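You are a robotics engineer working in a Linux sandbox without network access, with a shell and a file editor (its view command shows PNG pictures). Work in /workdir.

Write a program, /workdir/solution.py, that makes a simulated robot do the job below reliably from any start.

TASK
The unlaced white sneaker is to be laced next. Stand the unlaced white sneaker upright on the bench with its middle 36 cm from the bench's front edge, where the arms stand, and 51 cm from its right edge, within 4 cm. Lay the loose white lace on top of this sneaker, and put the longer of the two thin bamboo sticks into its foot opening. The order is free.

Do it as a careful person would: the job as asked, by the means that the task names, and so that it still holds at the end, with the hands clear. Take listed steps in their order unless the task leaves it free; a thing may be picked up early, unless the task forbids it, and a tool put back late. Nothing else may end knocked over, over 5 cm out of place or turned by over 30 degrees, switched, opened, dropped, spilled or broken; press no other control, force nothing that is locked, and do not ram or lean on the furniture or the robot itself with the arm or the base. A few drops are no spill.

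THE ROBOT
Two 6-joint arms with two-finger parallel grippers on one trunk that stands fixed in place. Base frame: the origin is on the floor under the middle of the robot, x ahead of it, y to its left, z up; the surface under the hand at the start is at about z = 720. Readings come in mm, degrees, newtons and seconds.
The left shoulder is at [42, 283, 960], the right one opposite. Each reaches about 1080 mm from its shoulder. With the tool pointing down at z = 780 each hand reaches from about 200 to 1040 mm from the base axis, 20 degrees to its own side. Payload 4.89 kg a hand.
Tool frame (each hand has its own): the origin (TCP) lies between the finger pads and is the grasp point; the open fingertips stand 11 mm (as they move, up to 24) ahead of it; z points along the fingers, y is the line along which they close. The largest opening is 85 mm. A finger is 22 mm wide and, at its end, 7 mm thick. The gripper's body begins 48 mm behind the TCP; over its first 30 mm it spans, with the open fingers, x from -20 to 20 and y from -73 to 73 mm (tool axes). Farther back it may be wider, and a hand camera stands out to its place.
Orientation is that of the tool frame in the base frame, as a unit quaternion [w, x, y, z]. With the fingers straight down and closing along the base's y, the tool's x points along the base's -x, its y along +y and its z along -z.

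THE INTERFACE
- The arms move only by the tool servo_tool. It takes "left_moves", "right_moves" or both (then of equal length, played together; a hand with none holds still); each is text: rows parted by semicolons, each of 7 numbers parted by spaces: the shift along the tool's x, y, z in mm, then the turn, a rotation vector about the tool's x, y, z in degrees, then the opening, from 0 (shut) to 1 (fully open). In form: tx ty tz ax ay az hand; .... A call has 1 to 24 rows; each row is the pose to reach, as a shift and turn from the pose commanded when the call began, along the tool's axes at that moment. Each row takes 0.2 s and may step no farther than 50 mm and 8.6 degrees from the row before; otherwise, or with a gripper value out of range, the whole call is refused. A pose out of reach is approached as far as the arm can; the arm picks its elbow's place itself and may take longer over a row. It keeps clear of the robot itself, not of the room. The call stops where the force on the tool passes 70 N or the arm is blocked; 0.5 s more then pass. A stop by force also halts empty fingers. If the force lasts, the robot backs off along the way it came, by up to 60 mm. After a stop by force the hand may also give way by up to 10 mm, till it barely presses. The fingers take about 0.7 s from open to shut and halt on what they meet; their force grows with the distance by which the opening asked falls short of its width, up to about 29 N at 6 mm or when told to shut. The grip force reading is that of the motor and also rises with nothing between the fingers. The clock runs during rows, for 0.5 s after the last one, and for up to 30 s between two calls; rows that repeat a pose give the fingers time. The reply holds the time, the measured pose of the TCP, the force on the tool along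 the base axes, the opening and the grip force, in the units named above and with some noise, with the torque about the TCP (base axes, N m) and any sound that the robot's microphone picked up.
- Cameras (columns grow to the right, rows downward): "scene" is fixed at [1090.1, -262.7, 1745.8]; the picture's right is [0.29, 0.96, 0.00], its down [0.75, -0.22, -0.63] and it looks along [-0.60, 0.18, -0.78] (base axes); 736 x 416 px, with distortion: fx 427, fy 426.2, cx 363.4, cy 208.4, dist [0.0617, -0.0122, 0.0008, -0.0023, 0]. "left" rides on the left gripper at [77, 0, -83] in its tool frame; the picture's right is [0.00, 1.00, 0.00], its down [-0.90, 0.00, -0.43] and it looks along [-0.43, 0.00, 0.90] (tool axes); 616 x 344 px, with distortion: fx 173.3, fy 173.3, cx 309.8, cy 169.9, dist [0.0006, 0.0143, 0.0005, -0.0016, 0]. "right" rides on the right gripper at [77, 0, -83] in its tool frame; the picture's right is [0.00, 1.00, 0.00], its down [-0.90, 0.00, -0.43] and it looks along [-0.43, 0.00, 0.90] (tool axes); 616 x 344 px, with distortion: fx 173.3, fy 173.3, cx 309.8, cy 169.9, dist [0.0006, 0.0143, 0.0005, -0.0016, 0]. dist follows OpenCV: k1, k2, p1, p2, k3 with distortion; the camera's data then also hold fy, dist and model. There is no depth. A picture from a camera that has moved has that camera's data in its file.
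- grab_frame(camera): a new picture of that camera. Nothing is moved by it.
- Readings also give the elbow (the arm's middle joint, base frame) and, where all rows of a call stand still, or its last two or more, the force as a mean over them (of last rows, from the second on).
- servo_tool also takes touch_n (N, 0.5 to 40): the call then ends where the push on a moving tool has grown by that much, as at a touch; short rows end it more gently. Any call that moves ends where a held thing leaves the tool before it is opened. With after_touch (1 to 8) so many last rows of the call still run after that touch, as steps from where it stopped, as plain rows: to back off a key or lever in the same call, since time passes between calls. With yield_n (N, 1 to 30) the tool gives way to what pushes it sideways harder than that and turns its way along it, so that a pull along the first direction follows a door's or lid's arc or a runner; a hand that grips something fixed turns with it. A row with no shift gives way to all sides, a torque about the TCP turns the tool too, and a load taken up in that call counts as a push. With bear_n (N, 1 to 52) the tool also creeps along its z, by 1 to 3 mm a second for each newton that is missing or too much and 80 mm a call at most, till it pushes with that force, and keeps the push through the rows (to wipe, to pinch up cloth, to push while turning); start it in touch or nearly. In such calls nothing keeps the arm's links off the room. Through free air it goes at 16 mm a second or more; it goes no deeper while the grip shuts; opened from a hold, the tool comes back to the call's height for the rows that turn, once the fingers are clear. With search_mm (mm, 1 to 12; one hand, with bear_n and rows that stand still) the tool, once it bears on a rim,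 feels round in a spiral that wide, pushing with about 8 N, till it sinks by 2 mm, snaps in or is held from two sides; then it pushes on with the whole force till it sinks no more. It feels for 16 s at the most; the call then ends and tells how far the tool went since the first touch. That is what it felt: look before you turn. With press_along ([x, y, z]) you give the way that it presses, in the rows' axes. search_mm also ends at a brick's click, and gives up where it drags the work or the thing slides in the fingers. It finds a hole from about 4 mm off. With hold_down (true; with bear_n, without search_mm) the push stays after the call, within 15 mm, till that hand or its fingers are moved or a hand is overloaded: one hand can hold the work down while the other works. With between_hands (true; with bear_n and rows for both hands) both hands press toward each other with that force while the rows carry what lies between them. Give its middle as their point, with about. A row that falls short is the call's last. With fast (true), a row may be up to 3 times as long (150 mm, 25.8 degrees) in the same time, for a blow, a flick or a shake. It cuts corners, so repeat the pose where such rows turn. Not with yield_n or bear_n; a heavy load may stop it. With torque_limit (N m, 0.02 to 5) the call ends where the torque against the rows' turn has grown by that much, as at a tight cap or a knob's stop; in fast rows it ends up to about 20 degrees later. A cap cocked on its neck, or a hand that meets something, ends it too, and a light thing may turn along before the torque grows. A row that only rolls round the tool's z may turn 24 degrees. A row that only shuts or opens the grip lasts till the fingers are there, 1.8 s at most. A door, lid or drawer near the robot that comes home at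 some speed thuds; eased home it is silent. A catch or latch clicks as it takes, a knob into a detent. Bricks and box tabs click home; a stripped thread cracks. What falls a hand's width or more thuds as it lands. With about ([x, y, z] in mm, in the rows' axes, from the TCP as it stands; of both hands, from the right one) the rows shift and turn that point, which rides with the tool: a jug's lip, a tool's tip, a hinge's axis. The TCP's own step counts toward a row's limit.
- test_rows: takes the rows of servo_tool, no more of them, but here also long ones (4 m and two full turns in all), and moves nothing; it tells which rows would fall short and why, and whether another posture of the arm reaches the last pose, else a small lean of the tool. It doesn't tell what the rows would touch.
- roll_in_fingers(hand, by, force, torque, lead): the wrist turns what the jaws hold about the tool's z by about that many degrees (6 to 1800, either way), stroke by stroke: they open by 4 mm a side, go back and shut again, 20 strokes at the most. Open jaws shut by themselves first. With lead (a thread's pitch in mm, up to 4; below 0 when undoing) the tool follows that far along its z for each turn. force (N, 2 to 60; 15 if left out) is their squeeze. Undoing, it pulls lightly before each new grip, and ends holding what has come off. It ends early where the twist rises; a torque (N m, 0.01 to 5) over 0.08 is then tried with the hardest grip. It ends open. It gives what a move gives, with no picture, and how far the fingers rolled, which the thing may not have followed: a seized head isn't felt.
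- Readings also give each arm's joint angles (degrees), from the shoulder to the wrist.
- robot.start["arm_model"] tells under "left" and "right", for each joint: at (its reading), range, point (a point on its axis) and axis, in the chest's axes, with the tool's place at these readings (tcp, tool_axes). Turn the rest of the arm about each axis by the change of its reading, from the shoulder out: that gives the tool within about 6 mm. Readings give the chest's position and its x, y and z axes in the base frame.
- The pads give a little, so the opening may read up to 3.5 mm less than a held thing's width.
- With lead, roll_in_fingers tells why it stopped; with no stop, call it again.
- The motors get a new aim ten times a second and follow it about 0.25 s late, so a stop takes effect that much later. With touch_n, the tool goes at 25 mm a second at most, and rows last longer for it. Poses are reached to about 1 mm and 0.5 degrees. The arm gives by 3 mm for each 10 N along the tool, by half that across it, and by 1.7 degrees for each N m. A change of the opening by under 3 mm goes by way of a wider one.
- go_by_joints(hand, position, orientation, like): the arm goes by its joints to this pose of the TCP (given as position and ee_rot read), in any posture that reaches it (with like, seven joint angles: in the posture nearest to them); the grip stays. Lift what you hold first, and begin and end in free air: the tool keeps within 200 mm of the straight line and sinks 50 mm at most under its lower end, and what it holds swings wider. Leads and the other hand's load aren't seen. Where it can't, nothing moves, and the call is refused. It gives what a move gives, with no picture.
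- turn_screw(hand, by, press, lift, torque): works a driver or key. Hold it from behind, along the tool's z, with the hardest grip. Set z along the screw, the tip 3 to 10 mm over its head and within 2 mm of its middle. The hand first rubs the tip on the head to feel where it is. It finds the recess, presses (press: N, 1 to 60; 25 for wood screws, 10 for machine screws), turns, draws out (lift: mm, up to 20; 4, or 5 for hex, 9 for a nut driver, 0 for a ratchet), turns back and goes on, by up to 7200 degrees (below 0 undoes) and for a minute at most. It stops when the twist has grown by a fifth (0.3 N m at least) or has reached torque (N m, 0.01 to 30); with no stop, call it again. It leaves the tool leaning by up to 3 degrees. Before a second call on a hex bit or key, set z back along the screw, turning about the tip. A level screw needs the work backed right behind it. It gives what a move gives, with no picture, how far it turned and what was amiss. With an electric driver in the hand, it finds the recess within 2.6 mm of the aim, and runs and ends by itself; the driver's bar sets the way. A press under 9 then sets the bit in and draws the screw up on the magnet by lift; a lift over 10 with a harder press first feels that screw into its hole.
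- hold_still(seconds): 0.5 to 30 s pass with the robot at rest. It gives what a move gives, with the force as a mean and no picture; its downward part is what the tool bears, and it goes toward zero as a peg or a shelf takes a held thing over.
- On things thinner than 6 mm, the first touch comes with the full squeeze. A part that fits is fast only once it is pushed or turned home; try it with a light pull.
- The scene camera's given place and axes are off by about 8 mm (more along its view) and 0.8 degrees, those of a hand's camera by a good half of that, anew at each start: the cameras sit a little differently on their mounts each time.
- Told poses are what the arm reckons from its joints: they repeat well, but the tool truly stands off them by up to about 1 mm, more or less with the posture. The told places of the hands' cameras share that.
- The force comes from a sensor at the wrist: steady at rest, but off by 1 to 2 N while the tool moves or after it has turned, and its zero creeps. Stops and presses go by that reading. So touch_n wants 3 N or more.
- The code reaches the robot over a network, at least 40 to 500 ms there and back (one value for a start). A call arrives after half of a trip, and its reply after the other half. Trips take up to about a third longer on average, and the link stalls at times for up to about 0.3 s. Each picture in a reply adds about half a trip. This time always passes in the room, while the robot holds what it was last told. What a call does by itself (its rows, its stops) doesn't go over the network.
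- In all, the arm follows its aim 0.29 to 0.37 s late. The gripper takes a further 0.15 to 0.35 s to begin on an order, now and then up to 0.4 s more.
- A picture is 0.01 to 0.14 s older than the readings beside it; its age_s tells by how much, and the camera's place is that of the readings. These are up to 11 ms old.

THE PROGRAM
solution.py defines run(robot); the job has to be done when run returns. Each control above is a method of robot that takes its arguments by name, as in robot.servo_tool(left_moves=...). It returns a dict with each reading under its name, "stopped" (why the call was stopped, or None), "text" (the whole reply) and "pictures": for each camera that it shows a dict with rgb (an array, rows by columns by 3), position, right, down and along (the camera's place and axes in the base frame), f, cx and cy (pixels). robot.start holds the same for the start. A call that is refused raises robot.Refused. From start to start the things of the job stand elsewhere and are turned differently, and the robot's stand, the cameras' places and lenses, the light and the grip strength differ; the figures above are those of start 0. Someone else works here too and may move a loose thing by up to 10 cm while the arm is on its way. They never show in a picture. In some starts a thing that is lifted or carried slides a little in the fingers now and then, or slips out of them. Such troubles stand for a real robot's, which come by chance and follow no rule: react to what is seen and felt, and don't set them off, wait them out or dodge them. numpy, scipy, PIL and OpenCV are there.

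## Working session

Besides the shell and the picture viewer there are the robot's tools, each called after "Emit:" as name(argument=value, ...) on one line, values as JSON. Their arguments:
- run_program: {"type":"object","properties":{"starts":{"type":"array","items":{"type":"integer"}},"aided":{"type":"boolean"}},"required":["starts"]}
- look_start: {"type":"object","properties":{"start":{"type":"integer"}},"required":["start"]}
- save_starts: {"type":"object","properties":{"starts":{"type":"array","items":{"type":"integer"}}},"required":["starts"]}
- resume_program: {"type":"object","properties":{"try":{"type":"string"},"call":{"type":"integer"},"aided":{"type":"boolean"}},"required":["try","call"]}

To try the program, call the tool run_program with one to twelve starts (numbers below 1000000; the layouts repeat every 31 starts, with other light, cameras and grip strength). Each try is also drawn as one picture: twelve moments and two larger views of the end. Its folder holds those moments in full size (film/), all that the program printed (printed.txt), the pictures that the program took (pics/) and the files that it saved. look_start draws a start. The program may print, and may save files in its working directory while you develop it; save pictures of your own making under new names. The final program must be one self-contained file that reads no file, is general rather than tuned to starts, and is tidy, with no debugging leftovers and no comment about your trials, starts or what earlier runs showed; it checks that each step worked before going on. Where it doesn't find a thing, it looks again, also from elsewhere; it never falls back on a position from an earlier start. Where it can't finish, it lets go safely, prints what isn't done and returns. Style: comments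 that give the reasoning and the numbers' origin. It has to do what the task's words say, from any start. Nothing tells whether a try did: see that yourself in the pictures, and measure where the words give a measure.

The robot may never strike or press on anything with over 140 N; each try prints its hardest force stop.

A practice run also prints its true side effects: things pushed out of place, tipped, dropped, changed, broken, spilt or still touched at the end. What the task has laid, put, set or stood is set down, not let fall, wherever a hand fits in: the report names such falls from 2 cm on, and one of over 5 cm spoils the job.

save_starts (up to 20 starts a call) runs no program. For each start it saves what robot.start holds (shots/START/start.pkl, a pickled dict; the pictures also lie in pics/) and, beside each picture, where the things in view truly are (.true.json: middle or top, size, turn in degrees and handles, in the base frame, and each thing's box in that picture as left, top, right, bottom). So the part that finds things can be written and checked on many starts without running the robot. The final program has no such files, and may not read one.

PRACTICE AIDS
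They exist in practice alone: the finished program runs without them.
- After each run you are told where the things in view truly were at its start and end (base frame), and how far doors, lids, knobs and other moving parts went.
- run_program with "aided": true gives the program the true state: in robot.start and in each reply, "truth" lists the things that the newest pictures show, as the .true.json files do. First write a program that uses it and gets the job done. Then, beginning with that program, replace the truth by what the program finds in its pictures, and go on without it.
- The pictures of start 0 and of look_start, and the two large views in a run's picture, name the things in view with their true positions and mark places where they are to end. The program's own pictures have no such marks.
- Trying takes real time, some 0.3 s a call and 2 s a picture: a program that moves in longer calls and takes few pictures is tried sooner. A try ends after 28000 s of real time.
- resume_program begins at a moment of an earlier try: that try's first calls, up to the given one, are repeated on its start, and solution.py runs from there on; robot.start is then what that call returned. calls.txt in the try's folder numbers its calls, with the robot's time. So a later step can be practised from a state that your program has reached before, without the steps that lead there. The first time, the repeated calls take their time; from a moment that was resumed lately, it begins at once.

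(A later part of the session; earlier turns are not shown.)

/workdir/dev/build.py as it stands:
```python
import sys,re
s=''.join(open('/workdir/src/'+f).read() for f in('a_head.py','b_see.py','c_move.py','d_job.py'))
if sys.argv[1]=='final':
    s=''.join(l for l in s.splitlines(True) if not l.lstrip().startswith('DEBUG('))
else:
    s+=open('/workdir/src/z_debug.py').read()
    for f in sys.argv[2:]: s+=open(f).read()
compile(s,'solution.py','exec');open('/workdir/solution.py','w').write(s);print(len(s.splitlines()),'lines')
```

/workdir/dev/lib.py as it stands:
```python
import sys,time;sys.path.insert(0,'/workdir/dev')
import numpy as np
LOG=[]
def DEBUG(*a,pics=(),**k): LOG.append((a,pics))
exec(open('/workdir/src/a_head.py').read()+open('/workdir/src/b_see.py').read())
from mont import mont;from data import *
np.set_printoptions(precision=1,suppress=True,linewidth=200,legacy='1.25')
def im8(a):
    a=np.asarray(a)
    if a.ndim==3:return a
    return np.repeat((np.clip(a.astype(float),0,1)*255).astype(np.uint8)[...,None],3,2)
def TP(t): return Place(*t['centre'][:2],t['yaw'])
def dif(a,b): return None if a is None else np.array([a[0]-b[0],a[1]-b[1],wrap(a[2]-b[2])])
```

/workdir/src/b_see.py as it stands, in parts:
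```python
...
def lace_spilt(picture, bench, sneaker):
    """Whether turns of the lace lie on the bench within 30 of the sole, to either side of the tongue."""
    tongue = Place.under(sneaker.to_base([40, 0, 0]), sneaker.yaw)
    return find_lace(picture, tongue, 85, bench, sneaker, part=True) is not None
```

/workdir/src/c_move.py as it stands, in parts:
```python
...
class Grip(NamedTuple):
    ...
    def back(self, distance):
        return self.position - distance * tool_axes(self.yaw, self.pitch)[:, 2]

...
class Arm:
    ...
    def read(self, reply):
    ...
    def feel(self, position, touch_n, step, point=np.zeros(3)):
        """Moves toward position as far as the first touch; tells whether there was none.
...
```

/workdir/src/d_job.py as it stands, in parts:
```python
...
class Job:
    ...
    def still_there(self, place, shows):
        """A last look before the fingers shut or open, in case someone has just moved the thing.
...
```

```bash
cd /workdir; cat src/c_move.py; cat src/z_debug.py
```

```text
# ---------------------------------------------------------------------------- moving

# From the robot's description: the camera's place in the tool frame and the widest opening.
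CAMERA, WIDEST = np.array([77.0, 0.0, -83.0]), 85.0
# The fingertips stand this far ahead of the TCP when nearly shut and when wide open.
FINGERTIP, OPEN_FINGERTIP = 24.0, 11.0
# At this height the fingertips pass well over the shoes and the stick's upper end (125).
TRAVEL_Z = BENCH_Z + 190.0
# Here they clear everything on the bench, the spray bottle (225) included.
PARK_Z = BENCH_Z + 360.0
# With the fingers down a hand reaches from about 280 to 870 from its arm's first axis, and
# it has to keep about 300 from the other arm's.
EASY_REACH, REACH_SLACK = 570.0, 220.0
# Nearer to the robot than that, the hand gets down to the bench only by leaning.
PITCHES = (0.0, 15.0, -15.0, 30.0, -30.0)


def tool_axes(yaw, pitch=0.0):
    """Fingers down with the camera behind them as seen along yaw; pitch tilts them toward it."""
    return about_z(yaw) @ Rotation.from_euler("y", 180.0 + pitch, degrees=True).as_matrix()


class Grip(NamedTuple):
    """A pose of the hand at which its fingers, opened to width, go round a thing."""
    position: np.ndarray
    yaw: float
    pitch: float
    width: float

    def back(self, distance):
        return self.position - distance * tool_axes(self.yaw, self.pitch)[:, 2]

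    @property
    def hover(self):
        """Where the hand takes its last look before it goes in along its fingers."""
        return self.back(120)

    def clearance(self, sneaker):
        """How far the hand, taken as a few balls (x, y, z, radius), stays from the sneaker."""
        balls = np.array([(77, 0, -97, 30), (35, 0, -95, 25), (0, 0, -95, 42)] + [
            (0, side * y, z, radius) for side in (-1, 1) for y, z, radius in (
                (self.width / 2 + 4, 8, 12), (self.width / 2 + 8, -18, 15),
                (self.width / 4 + 28, -50, 22))])
        centres = self.position + balls[:, :3] @ tool_axes(self.yaw, self.pitch).T
        return float((cdist(sneaker.to_own(centres), SKIN) - balls[:, 3:]).min())


class Arm:
    """One arm, moved along straight lines in the base frame."""

    def __init__(self, robot, side):
        self.robot, self.side = robot, side
        self.sign = 1 if side == "left" else -1
        # Where the first joint's axis stands, by the arm's model.
        self.foot = np.array([60.0, 420.0 * self.sign])
        self.mount = np.zeros(6)
        self.opening = 1.0
        self.read(robot.start)

    def read(self, reply):
        w, x, y, z = reply[f"{self.side}_ee_rot"]
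        self.axes = Rotation.from_quat([x, y, z, w]).as_matrix()
        self.position = np.array(reply[f"{self.side}_position"], float)
        self.yaw = wrap(angle_of(self.axes[:, 1]) - 90)
        self.pitch = float(np.degrees(np.arcsin(self.axes[2, 0])))
        self.width = reply[f"{self.side}_gripper_width"]
        self.push = -float(self.axes[:, 2] @ reply[f"{self.side}_ft_force"])
        DEBUG('read', self.side, reply=reply, arm=self)

    @property
    def holds(self):
        """Whether something keeps the fingers from closing; the thinnest thing reads 3.5."""
        return self.width > self.opening * WIDEST + 1.5

    def strain(self, points):
        """How near the worst of the points comes to a limit of the reach, which lies at 290."""
        own, other = (np.linalg.norm(np.array(points)[:, :2] - self.foot * (1, side), axis=1)
                      for side in (1, -1))
        return max(*abs(own - EASY_REACH), *(EASY_REACH + 20 - other))

    def reaches(self, position, yaw, pitch=0.0):
        """Whether the hand can go in along its fingers to this pose, short of the wrist's end stops.

        The wrist turns 175 either way and stands 133 beside the arm's plane.
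        """
        out = position[:2] - self.foot
        wrist = self.sign * (yaw - angle_of(out)) - np.degrees(133 / np.linalg.norm(out))
        if abs(wrist) > 163 or abs(yaw) > 173:
            return False
        # A row turns the short way round, so one in between leads the test the way that move goes.
        axes = tool_axes(yaw, pitch)
        between = np.r_[position[:2], TRAVEL_Z], tool_axes((self.yaw + yaw) / 2, pitch)
        rows = self.rows([between] + [(position - back * axes[:, 2], axes) for back in (120, 60, 0)])
        return "fall short" not in self.robot.test_rows(**{f"{self.side}_moves": rows})["text"]

    def rows(self, poses):
        return "; ".join(" ".join(f"{value:.3f}" for value in (
            *(position - self.position) @ self.axes,
            *Rotation.from_matrix(self.axes.T @ axes).as_rotvec(degrees=True), self.opening))
            for position, axes in poses)

    def move(self, position=None, yaw=None, pitch=None, opening=None, step=40.0, turn=8.0,
             rest=1, point=np.zeros(3), **stops):
        """Brings point (in the tool frame) to position; tells whether nothing stopped it.

        step and turn are the most that a row may make, within the robot's limits of 50 and 8.6;
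        rest rows at the end let the arm settle.
        """
        if opening is not None:
            self.opening = opening
        position = self.position + self.axes @ point if position is None else position
        end = np.r_[position, self.yaw if yaw is None else yaw, self.pitch if pitch is None else pitch]
        for _ in range(4):
            start = np.r_[self.position + self.axes @ point, self.yaw, self.pitch]
            way = end - start
            count = int(max(np.linalg.norm(way[:3]) / step, np.linalg.norm(way[3:]) / turn)) + 1
            # A call has 24 rows at most, and a row's rotation vector stays under half a turn.
            part = np.minimum(np.arange(1, min(count + rest, 21) + 1) / count, 1)
            poses = [(v[:3] - tool_axes(*v[3:]) @ point, tool_axes(*v[3:]))
                     for v in start + part[:, None] * way]
            reply = self.robot.servo_tool(**{f"{self.side}_moves": self.rows(poses)}, **stops)
            self.read(reply)
            if reply["stopped"]:
                if opening is None and "left the tool" in reply["stopped"]:
                    print("It slipped out of the fingers.")
                return False
            if part[-1] == 1 and np.linalg.norm(self.position + self.axes @ point - position) < 10:
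                return True
        return False

    def feel(self, position, touch_n, step, point=np.zeros(3)):
        """Moves toward position as far as the first touch; tells whether there was none.

        The force reading is off by 1 to 2 N in motion, so touch_n is 3 N or more, the more the
        faster. It may also jump in free air: a touch counts only once the next call gets no farther.
        """
        for _ in range(10):
            before = self.position
            if self.move(position, step=step, point=point, touch_n=touch_n):
                return True
            if np.linalg.norm(self.position - before) < min(2.0, step / 2):
                break
        return False

    def rise(self, height=TRAVEL_Z, step=25.0):
        return self.position[2] > height - 5 or self.move(np.r_[self.position[:2], height], step=step)

    def travel(self, position, yaw, pitch=0.0):
        """Takes the open, empty hand to a pose that is clear above the bench."""
        self.rise()
        return self.move(position, yaw, pitch, opening=1.0, rest=2)

    def shut(self, position=None, width=0.0):
        # The fingers may begin 0.75 s late and need 0.7 s: five rows and the call's last 0.5 s.
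        self.move(position, opening=width / WIDEST, rest=5)
        return self.holds

    def park(self):
        """Takes the hand out to its own side, out of the other one's way."""
        self.rise(PARK_Z, step=40)
        self.travel(np.array([380.0, 600.0 * self.sign, PARK_Z]), 0.0)

    def picture(self):
        data = self.robot.grab_frame(camera=self.side)["pictures"][self.side]
        DEBUG('picture', data=data, arm=self)
        return Picture(data, self.mount, self.width > 80)

    def look_at(self, target, distance, yaw=0.0, lean=5.0):
        """A picture of target, looking along yaw and leaning from straight down by lean.

        The middle of the part that the gripper leaves free lies 5 degrees off the fingers' line.
        """
        ray = np.sin(np.radians(lean)) * heading(yaw) - np.cos(np.radians(lean)) * UP
        self.travel(target - distance * ray - tool_axes(yaw, 5 - lean) @ CAMERA, yaw, 5 - lean)
        return self.picture()




import pickle as _pk, re as _re, traceback as _tb
np.set_printoptions(precision=1,suppress=True,linewidth=250,legacy='1.25')
_L=[];_P=[]
def DEBUG(*a,pics=(),reply=None,arm=None,data=None):
    if reply is not None:
        s='  %s t%.1f %s y%.0f p%.0f w%.1f F%s %s'%(arm.side[0],reply['clock'],arm.position,arm.yaw,arm.pitch,arm.width,np.array(reply.get(arm.side+'_mean force',reply[arm.side+'_ft_force'])),(reply.get('stopped') or '')[:110])
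    elif data is not None:
        _P.append((data,arm.mount.copy(),arm.width>80));s='  PIC %d'%(len(_P)-1)
    else: s=_re.sub(r'(\d\.\d\d\d)\d+',r'\1',' '.join(map(str,a))).replace('\n',' ').replace('array','')
    _L.append(s)
_run=run
def run(robot):
    try:
        if '_before' in globals(): _before(robot)
        _run(robot)
    finally:
        open('log.txt','w').write('\n'.join(_L)+'\n');_pk.dump(_P,open('views.pkl','wb'))
        print('rounds',sum(l.startswith('STATE') for l in _L))
```

```bash
cd /workdir; sed -n 1,280p src/d_job.py
```

```text
# ---------------------------------------------------------------------------- the job

# Just behind its tongue the sneaker is 74 wide, so the fingers (85) fit round it, and they
# stay clear of the stick and the lace.
SNEAKER_GRIP, SNEAKER_WIDTH = np.array([-45.0, -1.0, 64.0]), 74.0
# High enough to pass over the lace's coil (25), low enough to land on its sole if it slips.
SNEAKER_LIFT = 38.0
# The stick is held 140 from its tip, between the very fingertips, pointing away from the camera.
STICK_TIP = np.array([-140.0, 0.0, 22.0])
# With its tip on the insole under the tongue the stick rests on the heel's collar at about 32
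# degrees. It goes in steeper, so that the fingers stay over the collar, and settles by 1 cm.
RESTING_SLOPE, STICK_SLOPE = 32.0, 40.0
OVER_OPENING, ON_INSOLE = np.array([-95.0, 0.0, 122.0]), np.array([-2.0, 0.0, INSOLE])
# How far the fingertips stand ahead of the TCP at each opening as they close. The last two
# steps add 1 to 2, as the strands need room under them when they are squeezed.
CLOSING_ARC = ((80, 13.2), (74, 15.4), (68, 17.4), (60, 19.2), (51, 20.6), (42, 21.8), (32, 23.2),
               (23, 24.8), (15, 26.0))
# On the middle of the tongue the loops keep the coil from sliding off. Its upper turns spring
# to the right as it is let go, which moves its middle by about 4.
LACE_REST, TONGUE_SLOPE = np.array([25.0, 4.0, 77.0]), 18.0
# From this far beside the sneaker's middle line, the camera sees it past what the hand holds.
BESIDE = 120.0
# Of the 40 that the task allows, this much may be used up; the rest is for errors in seeing.
GOAL_SLACK = 20.0
# Views (yaw, lean) of the sneaker from both sides, slanted so that the hand's shadow misses
# it, and roughly where the wrist is for them, from the sneaker.
VIEW_PAIRS = (((35, 22), (-35, -22)), ((-25, 25), (25, -18)), ((60, 12), (0, -25)))
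VIEWING_WRISTS = np.array([(-90.0, -60.0, 0.0), (190.0, -130.0, 0.0)])


class Job:
    """The steps of the job, and what the pictures last showed of it."""

    def __init__(self, robot):
        self.arm, self.idle = Arm(robot, "right"), Arm(robot, "left")
        self.bench = self.goal = self.sneaker = None
        self.stick_in = self.lace_on = self.lace_half_on = False
        self.failed_grips, self.laid_from, self.doubted = [], [], []

    def not_done(self):
        placed = self.sneaker is not None and self.sneaker.distance(self.goal) < GOAL_SLACK
        return [text for done, text in ((placed, "the sneaker isn't at its place"),
                                        (self.stick_in, "the stick isn't in the foot opening"),
                                        (self.lace_on, "the lace isn't on the sneaker")) if not done]

    def do(self):
        self.idle.park()
        self.find_bench()
        self.find_sneaker()
        left_at, missed, astray = {}, [], None
        # Three steps and a last look do the job; the other rounds are for what goes wrong.
        for _ in range(30):
            DEBUG('STATE', self.sneaker, self.not_done())
            # A thing that wasn't found is sought once more, since the sneaker has moved by then.
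            steps = (self.put_stick_in, self.stick_in), (self.lay_lace, self.lace_on)
            step = next((step for step, done in steps if not done and missed.count(step) < 2), None)
            # A thing that has gone astray may lie hidden against the sneaker, which could be
            # stood on it. So it is fetched before the sneaker is put right.
            if (step is None or step != astray) and (route := self.plan_route()):
                self.move_sneaker(*route)
            elif step is not None:
                try:
                    grip = step(left_at.get(step))
                    astray = None if self.put_back(grip) else step
                    left_at[step] = Place.under(self.arm.position)
                except Missing as reason:
                    print(reason)
                    missed.append(step)
            elif self.withdraw():
                return
            self.inspect()
        raise Unfinished("Too many attempts failed.")

    def use_hand_for(self, *points):
        """Changes hands if the points are hard to reach for this one and easier for the other."""
        if self.arm.strain(points) > max(REACH_SLACK, self.idle.strain(points)):
            self.arm.park()
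            self.arm, self.idle = self.idle, self.arm
            self.arm.travel(np.r_[points[0][:2], PARK_Z], 0.0)
            if self.sneaker is not None and not self.arm.mount.any():
                self.sneaker = self.measure_sneaker(self.sneaker)[0] or self.sneaker

    # ------------------------------------------------------------------ looking

    def find_bench(self):
        """Looks down beside the right shoulder for the corner, then again from right over it."""
        for x, y in ((230, -640), (330, -800), (380, -480), (200, -950), (400, -250)):
            rough = find_bench_corner(self.arm.look_at(Place(x, y).origin, 450, lean=-5))
            if rough is not None:
                self.bench = find_bench_corner(self.arm.look_at(rough.to_base([150, -5, 0]), 450))
            DEBUG('BENCH', rough, self.bench)
            if self.bench is not None:
                self.goal = Place.under(self.bench.to_base([FROM_FRONT, FROM_RIGHT, 0]))
                DEBUG('GOAL', self.goal)
                return
        raise Unfinished("The bench's front right corner wasn't found.")

    def search(self, seen=None):
        """Pictures, each with the area it shows: where a thing was last seen, then the whole bench."""
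        # From 500 up a picture covers about 760, so these four overlap on all that the arms reach.
        areas = [Place.under(self.bench.to_base([x, y, 0]))
                 for x, y in ((200, 620), (420, 700), (200, 350), (200, 900))]
        for yaw, lean in ((0, 5), (-50, -10), (50, 20)):
            if seen is not None:
                yield self.arm.look_at(seen.origin, 400, yaw, lean), seen
            for area in areas:
                yield self.arm.look_at(area.origin, 500, yaw, lean), area

    def measure_sneaker(self, rough, views=VIEW_PAIRS[0]):
        """Looks at a sneaker from two sides; gives its place (None if they disagree) and the pictures.

        The first time that a hand does this, and whenever its views differ a little, it also
        corrects its camera's pose by the sneaker.
        """
        arm = self.arm
        pictures = [arm.look_at(rough.to_base([-10, 0, 70]), 280, *view)
                    for view in sorted(views, key=lambda view: abs(view[0] - arm.yaw))]
        places = [track_sneaker(picture, rough) for picture in pictures]
        DEBUG('MEASURE', places)
        if None in places or places[0].distance(places[1]) > 20:
            return None, pictures
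        if not arm.mount.any() or places[0].distance(places[1]) > 5:
            arm.mount = pictures[0].mount = pictures[1].mount = fit_mount(pictures, places)
        return track_sneaker(pictures[1], places[1]), pictures

    def find_sneaker(self):
        """Finds the white sneaker whose tongue no lace crosses."""
        laced = []
        for picture, area in self.search():
            # A white sneaker in plain view scores about 0.7; half of that is worth a closer look.
            for rough in sneaker_candidates(picture, area, 400, 180, 0.35):
                if any(rough.distance(other) < 60 for other in laced):
                    continue
                self.use_hand_for(*rough.origin + VIEWING_WRISTS)
                place, pictures = self.measure_sneaker(rough)
                if place is None:
                    continue
                DEBUG('BARE', [crossings(pictures, place)])
                if crossings(pictures, place) < COVERED:
                    self.sneaker = place
                    return
                laced.append(place)
        raise Unfinished("The unlaced white sneaker wasn't found.")

    def sneaker_stayed(self, picture, slack=6.0):
        """Updates the sneaker's place from the picture; tells whether it is seen where it was."""
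        before, now = self.sneaker, track_sneaker(picture, self.sneaker)
        self.sneaker = now or before
        DEBUG('TRACK', now)
        return now is not None and now.distance(before) < slack and abs(wrap(now.yaw - before.yaw)) < 5

    def inspect(self):
        """Sees where the sneaker stands, and whether the stick is in it and the lace on it.

        What should be there but isn't seen is looked for again from other sides.
        """
        stands, stick_in, cover, spilt = False, False, 0.0, False
        # A stick that has been put in may slide on till it lies flat on the insole.
        slopes = (RESTING_SLOPE, 0.0) if self.stick_in else (RESTING_SLOPE,)
        for views in VIEW_PAIRS:
            self.use_hand_for(*self.sneaker.origin + VIEWING_WRISTS)
            place, pictures = self.measure_sneaker(self.sneaker, views)
            if place is None:
                self.sneaker_stayed(self.arm.look_at(self.sneaker.origin, 430))
                continue
            self.sneaker, stands = place, True
            DEBUG('ON', crossings(pictures, place))
            stick_in |= any(stick_in_opening(pictures, place, slope) for slope in slopes)
            cover = max(cover, crossings(pictures, place))
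            spilt |= any(lace_spilt(picture, self.bench, place) for picture in pictures)
            if (stick_in or not self.stick_in) and (cover > COVERED or not self.lace_on):
                break
        self.stick_in, self.lace_on = stick_in, cover > COVERED and not spilt
        self.lace_half_on = cover > CROSSED and not self.lace_on
        if not stands:
            self.sneaker = None
            raise Unfinished("The sneaker isn't seen standing upright any more.")

    def withdraw(self):
        """Takes the hand well clear; tells whether all is then still as it was inspected."""
        picture = self.arm.look_at(self.sneaker.origin, 420, lean=20)
        return (self.sneaker_stayed(picture, 10)
                and not (self.lace_on and lace_spilt(picture, self.bench, self.sneaker))
                and not (self.stick_in and stick_fell(picture, self.bench, self.sneaker)))

    # ------------------------------------------------------------------ the sneaker

    def plan_route(self, keep_off=None):
        """Where to turn the sneaker and where to set it down, or None if it is best left standing.

        The toe is to point left: along the bench, either wrist can line the stick and the lace
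        up with it. The sneaker goes as near to its place as there is room. If one of those two
        lies there, or keep_off is a grip that it must leave free, it goes the rest of the way later.
        """
        off = self.sneaker.distance(self.goal)
        may_stay = keep_off is None and (65 < self.sneaker.yaw < 115 or self.lace_on)
        if may_stay and off < GOAL_SLACK:
            return None
        area = Place.under(self.bench.to_base([220, FROM_RIGHT + 60, 0]))
        picture = self.arm.look_at(area.origin, 540)
        self.sneaker_stayed(picture)
        room = free_room(picture, area, self.bench, self.sneaker)
        sole = SKIN[SKIN[:, 2] == 0]
        sole = np.vstack([sole, sole / 2])

        def cost(place):
            # 12 of room round the sole covers the errors in seeing; any lack outweighs distance.
            lack = max(0.0, 12 - room(place.to_base(sole)).min())
            if keep_off is not None:
                lack += max(0.0, 25 - keep_off.clearance(place))
            return place.distance(self.goal) + 0.2 * abs(place.yaw - 90) + 20 * lack

        shifts = (0, -7, 7, -14, 14, -30, 30, -50, 50, -80, 80, -120, 120, -170, 170)
        end = min((Place(self.goal.x + dx, self.goal.y + dy, yaw)
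                   for dx in shifts for dy in shifts for yaw in (90, 75, 105)), key=cost)
        DEBUG('END', end, cost(end))
        if may_stay and off < end.distance(self.goal) + 5:
            return None
        # Turning sweeps a circle of 138; with little turning to do, the direct way will serve.
        spots = area.grid((-150, 150), (-300, 300), 15.0).reshape(-1, 3)
        detour = sum(np.linalg.norm(spots - place.origin, axis=1) ** 2 for place in (self.sneaker, end))
        needed = 165 if abs(wrap(end.yaw - self.sneaker.yaw)) > 30 or off > 130 else 0
        spot = spots[np.argmin(np.sqrt(detour) + 10 * np.maximum(needed - room(spots), 0))]
        DEBUG('SPOT', spot, room(spot))
        return spot, end

    def sneaker_grip(self, spot):
        """The most upright grip with which the hand reaches the sneaker here and at spot.

        The camera is better on the toe's side, away from the stick, unless the wrist would
        then have over half a turn to make.
        """
        position, backward = self.sneaker.to_base(SNEAKER_GRIP), wrap(self.sneaker.yaw - 180)
        yaws = (backward, self.sneaker.yaw) if backward < 90 else (self.sneaker.yaw, backward)
        points = position, spot + SNEAKER_GRIP[2] * UP
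        for pitch, yaw in product(PITCHES, yaws):
            if all(self.arm.reaches(point, yaw, pitch) for point in points):
                return Grip(position, yaw, pitch, WIDEST)
        raise Unfinished("The sneaker stands out of reach.")

    def move_sneaker(self, spot, end):
        """One attempt to carry the sneaker to spot, turn it there and stand it at end."""
        print("Moving the sneaker.")
        self.use_hand_for(self.sneaker.to_base(SNEAKER_GRIP), spot, end.to_base(SNEAKER_GRIP))
        arm, grip = self.arm, self.sneaker_grip(spot)
        for _ in range(4):
            arm.travel(grip.back(130), grip.yaw, grip.pitch)
            stayed, grip = self.sneaker_stayed(arm.picture()), self.sneaker_grip(spot)
            if stayed:
                break
        else:
            return
        # From 75 back the fingertips are still just above the tongue.
        arm.move(grip.back(75), grip.yaw, grip.pitch, step=25, rest=2)
        if not arm.feel(grip.position, 6, step=5):
            return
        # Asking for 8 less than its width gives the full squeeze. The sneaker narrows upward, so
        # fingers told to shut would drag it along by its collar if it slid down in them.
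        arm.shut(width=SNEAKER_WIDTH - 8)
        middle = (self.sneaker.origin - grip.position) @ arm.axes
        offset = -abs(grip.yaw - self.sneaker.yaw)
        for position, yaw, step in ((self.sneaker.origin, None, 8), (spot, None, 20),
                                    (spot, end.yaw + offset, 20), (end.origin, None, 20)):
            if (abs(arm.width - SNEAKER_WIDTH) > 5
                    or not arm.move(position + SNEAKER_LIFT * UP, yaw, step=step, point=middle)):
                break
        self.sneaker = Place.under(arm.position + arm.axes @ middle, wrap(arm.yaw - offset))
        if arm.holds:
            # It may have slid in the fingers, so it goes down by feel; 16 N is well over its weight.
            arm.feel(np.r_[arm.position[:2], grip.position[2] - 1], 16, step=3)
        arm.move(opening=1.0, rest=3)

    # ------------------------------------------------------------------ fetching

    def make_room(self, grip):
        """Takes the sneaker out of the way of this grip."""
        self.move_sneaker(*self.plan_route(grip))
        self.inspect()

    def search_and_uncover(self, last_seen):
```

```bash
cd /workdir; sed -n 280,540p src/d_job.py
```

```text
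    def search_and_uncover(self, last_seen):
        """The search, and then once more with the sneaker moved off the place where it stands."""
        yield from self.search(last_seen)
        covered = self.sneaker
        self.make_room(Grip(covered.origin + FINGERTIP * UP, covered.yaw, 0.0, WIDEST))
        yield from self.search(covered)

    def hover_over(self, name, last_seen, find, grips_for):
        """Finds the stick or the lace and lines the hand up over it; gives the grip as seen from there.

        What is found from afar is looked at from right above before the hand comes down.
        """
        for picture, area in self.search_and_uncover(last_seen):
            points, grip = find(picture, area, 380, self.bench, self.sneaker), None
            for _ in range(0 if points is None else 6):
                area = Place.under(points)
                if grip is None:
                    self.use_hand_for(area.origin, self.sneaker.origin)
                    picture = self.arm.look_at(area.origin, 350, np.clip(self.arm.yaw, -50, 50))
                else:
                    self.arm.travel(np.r_[grip.hover[:2], TRAVEL_Z], grip.yaw, grip.pitch)
                    self.arm.move(grip.hover, step=25)
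                    picture = self.arm.picture()
                points = find(picture, area, 200, self.bench, self.sneaker)
                if points is None:
                    break
                before, grip = grip, self.best_grip(grips_for(points), grip)
                if grip.clearance(self.sneaker) < 3:
                    self.make_room(grip)
                    grip = None
                elif before is not None and np.linalg.norm(grip.hover - before.hover) < 25:
                    self.arm.move(grip.hover, grip.yaw, grip.pitch, grip.width / WIDEST, rest=2)
                    return grip
        raise Missing(f"The {name} wasn't found.")

    def best_grip(self, choices, chosen=None):
        """The best of (cost, grip) that the hand reaches with 5 to spare.

        A lack of room counts against a grip, and so does having failed with it. A small bonus
        keeps the hand from swinging round to a grip that is just as good as the chosen one.
        """
        def alike(grip, other):
            return (np.linalg.norm(grip.position - other.position) < 20
                    and abs(grip.yaw - other.yaw) < 25)

        def rating(choice):
            cost, grip = choice
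            return (cost - min(grip.clearance(self.sneaker), 8)
                    + 5 * sum(alike(grip, failed) for failed in self.failed_grips)
                    - 2 * (chosen is not None and alike(grip, chosen)))

        for _, grip in sorted(choices, key=rating):
            if self.arm.reaches(grip.position - 5 * UP, grip.yaw, grip.pitch):
                DEBUG('GRIP', _, grip.clearance(self.sneaker), *grip[:3])
                return grip
        raise Missing("A thing lies out of reach.")

    def carry_to_sneaker(self, offset):
        """Brings what is held beside the sneaker and makes sure of the sneaker's place from there."""
        arm = self.arm
        if not arm.rise(step=14):
            return False
        for _ in range(3):
            yaw = wrap(self.sneaker.yaw + offset)
            camera = self.sneaker.to_base([0, BESIDE, 290]) - 15 * heading(yaw)
            position = camera - tool_axes(yaw) @ CAMERA
            if not (arm.holds and arm.move(position, yaw, 0.0, step=25, rest=2)):
                return False
            if self.sneaker_stayed(arm.picture()):
                return arm.holds
        return False

    def still_there(self, place, shows):
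        """A last look before the fingers shut or open, in case someone has just moved the thing.

        The hand or its shadow may hide it, so a place that was doubted and found again is trusted.
        """
        trusted = any(place.distance(other) < 10 for other in self.doubted)
        if trusted or shows(self.arm.picture(), place):
            return True
        self.doubted.append(place)
        return False

    def put_back(self, grip):
        """If the hand still holds a thing, lays it back where it was taken from and tells so."""
        arm, down = self.arm, np.r_[grip.position[:2], BENCH_Z + FINGERTIP]
        if not arm.holds:
            return False
        if np.linalg.norm(arm.position - down) > 10:
            arm.rise()
            arm.move(np.r_[down[:2], TRAVEL_Z], grip.yaw, grip.pitch, step=25)
            arm.feel(down, 6, step=10)
        arm.move(opening=grip.width / WIDEST, rest=3)
        return True

    # ------------------------------------------------------------------ the stick

    @staticmethod
    def stick_grips(ends):
        """(cost, grip) for either end; the camera is better on the robot's side, off the clutter."""
        for tip, other in (ends, ends[::-1]):
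            yaw = angle_of(tip - other)
            position = ends.mean(axis=0) + STICK_LENGTH / 2 * heading(yaw) - tool_axes(yaw) @ STICK_TIP
            yield -heading(yaw)[0], Grip(position, yaw, 0.0, 21.0)

    def pinch_stick(self, grip):
        """The stick is only 4 thick, so the fingertips feel for the bench and shut right there."""
        arm = self.arm
        return (arm.feel(grip.position + 8 * UP, 6, step=15)
                and not arm.feel(grip.position - 6 * UP, 4, step=1.5)
                and arm.shut() and arm.width < 7)

    def put_stick_in(self, last_seen):
        """One attempt; gives the grip that was tried."""
        print("Putting the stick in.")
        grip = self.hover_over("longer stick", last_seen, find_stick, self.stick_grips)
        arm = self.arm
        if not self.pinch_stick(grip):
            self.failed_grips.append(grip)
        elif self.carry_to_sneaker(0):
            # It is tilted beside the sneaker, so that its tip can't catch the tongue.
            beside, over = self.sneaker.to_base([OVER_OPENING + (0, BESIDE, 0), OVER_OPENING])
            if (arm.move(beside, self.sneaker.yaw, STICK_SLOPE, step=25, turn=6, point=STICK_TIP)
                    and arm.move(over, step=25, rest=2, point=STICK_TIP) and arm.holds):
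                arm.feel(self.sneaker.to_base(ON_INSOLE), 4, step=6, point=STICK_TIP)
                # The collar is 80 high at its lowest; a tip 25 under that is inside.
                tip = self.sneaker.to_own(arm.position + arm.axes @ STICK_TIP)
                if tip[2] < 55 and self.still_there(self.sneaker, heel_under_fingers):
                    # Opened by only 25, the fingers guide the stick onto the middle of the collar.
                    arm.move(opening=0.3, rest=3)
                    arm.move(arm.position - 50 * arm.axes[:, 2], step=12)
                    self.stick_in = True
                else:
                    arm.move(over, step=12, point=STICK_TIP)
        return grip

    # ------------------------------------------------------------------ the lace

    @staticmethod
    def lace_grips(points):
        """(cost, grip) all round; the open fingers best gather the coil across its narrow way."""
        for yaw in np.arange(-170.0, 171.0, 10.0):
            frame = Place.under(points, yaw)
            along, across, _ = frame.to_own(points).T
            sides = np.percentile(across[np.argsort(abs(along))[:len(along) // 3]], [1, 99])
            # Loose ends are better on the camera's side, where the toe will bear them.
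            cost = across.std() + 0.1 * (along.max() + along.min()) + max(np.ptp(sides) - 68, 0)
            for pitch in PITCHES:
                # A leaning fingertip (22 wide) stands on its corner.
                axes = tool_axes(yaw, pitch)
                tips = frame.to_base([0, sides.mean(), 11 * abs(axes[2, 0])])
                position = tips - OPEN_FINGERTIP * axes[:, 2]
                yield cost + 0.08 * abs(pitch), Grip(position, yaw, pitch, WIDEST)

    def coil_between_fingers(self, picture, place):
        """Whether the coil's middle is within 20 of theirs; from so near they hide part of it."""
        points = find_lace(picture, place, 150, self.bench, self.sneaker, part=True)
        DEBUG('COIL', None if points is None else place.distance(Place.under(points)))
        return points is not None and place.distance(Place.under(points)) < 20

    def gather_lace(self, grip):
        """Sweeps the whole coil together; a turn left hanging would pull it off the sneaker.

        The fingers come down wide open, so that they land beside its strands. The hand then follows
        the fingertips' arc step by step, so that they just brush the bench. While they push with
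        more than 5 N it eases off; the arm gives 1 mm for 4 N.
        """
        arm, tips = self.arm, Place.under(grip.back(-OPEN_FINGERTIP))
        if not (arm.feel(grip.back(20), 8, step=15) and self.still_there(tips, self.coil_between_fingers)):
            return False
        free, eased = arm.push, 0.0
        arm.feel(grip.position, 8, step=10)
        for width, ahead in CLOSING_ARC:
            arm.move(grip.back(ahead - OPEN_FINGERTIP + eased), opening=width / WIDEST)
            eased = max(eased + (arm.push - free - 5) / 4, 0)
        return arm.shut(arm.position + UP)

    def tongue_grip(self):
        """The pose with the shut fingertips square on the tongue, and the camera on the toe's side."""
        yaw = wrap(self.sneaker.yaw - 180)
        position = self.sneaker.to_base(LACE_REST) - FINGERTIP * tool_axes(yaw, -TONGUE_SLOPE)[:, 2]
        return Grip(position, yaw, -TONGUE_SLOPE, WIDEST)

    def release_lace(self):
        """Opened in steps, the fingers let the bunched coil spread without springing off."""
        position = self.arm.position + 2 * UP
        for opening in (0.25, 0.4, 0.6, 0.75, 1.0):
            self.arm.move(position, opening=opening)
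        self.arm.rise(step=10)

    def take_lace_off(self, spot):
        """Takes a lace that has partly spilt by the turns that are still on the tongue, to spot.

        Held so, it stretches to 300 or more. Let down slowly from hanging free, it coils up again.
        """
        print("The lace is only partly on the sneaker; taking it off again.")
        arm, grip = self.arm, self.tongue_grip()
        arm.travel(grip.hover, grip.yaw, grip.pitch)
        if self.sneaker_stayed(arm.picture()):
            # 2 above the tongue the fingertips pass over the loops.
            arm.feel(grip.position + 2 * UP, 6, step=10)
            if arm.shut() and arm.rise(BENCH_Z + 600, step=14):
                arm.move(spot.origin + 600 * UP, pitch=0.0, step=10, rest=15)
                arm.feel(spot.origin + (FINGERTIP + 6) * UP, 6, step=25)
            self.release_lace()

    def lay_lace(self, last_seen):
        """One attempt; gives the grip that was tried."""
        if self.lace_half_on and self.laid_from:
            if len(self.laid_from) > 4:
                raise Missing("The lace doesn't stay on the sneaker as a whole.")
            last_seen = self.laid_from[0]
            self.take_lace_off(last_seen)
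        print("Laying the lace.")
        grip = self.hover_over("white lace", last_seen, find_lace, self.lace_grips)
        arm = self.arm
        if not self.gather_lace(grip):
            self.failed_grips.append(grip)
        elif self.carry_to_sneaker(-180):
            rest = self.tongue_grip()
            # The coil reaches up to 70 from the fingertips, so it comes in higher than that.
            if (arm.move(rest.position + 95 * UP, rest.yaw, rest.pitch, step=20, rest=3)
                    and arm.move(rest.position + 30 * UP, step=10, rest=2)
                    and arm.holds and self.still_there(self.sneaker, loops_under_fingers)):
                arm.feel(rest.position - 6 * UP, 3, step=2.2)
                self.release_lace()
                self.lace_on = True
                self.laid_from.append(Place.under(grip.position))
        return grip

    def let_go(self):
        """Sets down whatever is still held, right where it is, and takes the hand clear."""
        arm = self.arm
        if arm.holds:
            arm.move(np.r_[arm.position[:2], BENCH_Z + FINGERTIP], step=10, touch_n=6)
            arm.move(opening=min(1.0, arm.width / WIDEST + 0.3), rest=3)
        arm.rise(TRAVEL_Z + 100)


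def run(robot):
    job = Job(robot)
    try:
        job.do()
    except (Unfinished, robot.Refused) as reason:
        print(reason)
        job.let_go()
    if job.not_done():
        print(f"Not finished: {'; '.join(job.not_done())}.")
    else:
        print("Done: the sneaker stands at its place, with the stick in it and the lace on top.")
```

```bash
cd /workdir; awk 'length>104{print FILENAME": "FNR": "length}' src/[a-d]*.py; python3 dev/build.py dev; python3 dev/mock.py 1 | tail -3; cat dev/ends.py; cat dev/margins.py | head -50
```

```text
src/b_see.py: 400: 105
src/d_job.py: 448: 107
1244 lines
Laying the lace.
Done: the sneaker stands at its place, with the stick in it and the lace on top.
rounds 4
import sys;sys.path.insert(0,'/workdir/dev')
from lib import *
import pickle,glob,re
from PIL import Image,ImageDraw
V=[]
for d in sorted(glob.glob('/workdir/runs/%s_*'%sys.argv[1]),key=lambda d:int(d.split('start')[1])):
    fs=[f for f in sorted(glob.glob(d+'/pics/*.png')) if 'scene' not in f][-3:-1]
    for f in fs:
        im=Image.open(f).convert('RGB').crop((198,10,418,200)).resize((308,266),Image.LANCZOS);ImageDraw.Draw(im).text((3,3),d.split('_')[-1],fill=(255,255,0));V.append(np.array(im))
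mont(V,'/tmp/a.png',6,1)
"""How near the detectors' thresholds the readings came."""
import sys,glob,re,numpy as np,collections
M=collections.defaultdict(list)
for run in sys.argv[1:]:
  for d in glob.glob('/workdir/runs/%s_*'%run):
    n=d.split('/')[-1].replace('start','');t=open(d+'/log.txt').read();head=t.split('STATE')[0]
    M['bench tries'].append((head.count('BENCH'),n))
    M['first cand'].append((float(re.search(r'cand .*\) (\S+)',head)[1]),n))
    M['first pics'].append((head.count('PIC'),n))
    M['bare'].append((max(eval(re.findall(r'BARE (.*)',head)[-1])),n))
    for m in re.finditer(r'mount \[(.*?)\] (\S+)',t):M['mount rms'].append((float(m[2]),n));M['mount shift'].append((round(np.linalg.norm(np.array(m[1].split(),float)[3:6]),1),n))
    for seg in t.split('STATE')[1:]:
        if 'GRIP' not in seg: continue
        seg=seg[:seg.rindex('GRIP')]
        M['pics to grip'].append((seg.count('PIC'),n))
        for m in re.finditer(r'\nlace (\S+) (\S+)',seg):M['lace thick'].append((float(m[1]),n));M['lace area'].append((float(m[2]),n))
        for m in re.finditer(r'\nline \[\[(.*?)\]\s+\[(.*?)\]\] (\S+) (\S+)',seg):
            M['line'].append((round(float(m[3])+float(m[4]),2),n));M['len'].append((round(np.linalg.norm(np.array(m[1].split(),float)-np.array(m[2].split(),float))),n))
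for k,v in M.items():v.sort();print(k,*['%g(%s)'%x for x in v[:3]],'..',v[len(v)//2][0],'..',*['%g(%s)'%x for x in v[-3:]])
```

```bash
cd /workdir; python3 - <<'E'
p='src/b_see.py';s=open(p).read()
s=s.replace('''"""Whether turns of the lace lie on the bench within 30 of the sole, to either side of the tongue."""''','''"""Whether turns of the lace lie on the bench within 30 of the sole, abreast of the tongue."""''')
open(p,'w').write(s)
p='src/d_job.py';s=open(p).read()
s=s.replace('''        if not (arm.feel(grip.back(20), 8, step=15) and self.still_there(tips, self.coil_between_fingers)):
''','''        if not (arm.feel(grip.back(20), 8, step=15)
                and self.still_there(tips, self.coil_between_fingers)):
''')
open(p,'w').write(s)
E
awk 'length>104{print FILENAME": "FNR": "length}' src/[a-d]*.py; python3 dev/build.py dev; cp -r src dev/src_055
```

```text
1245 lines
```

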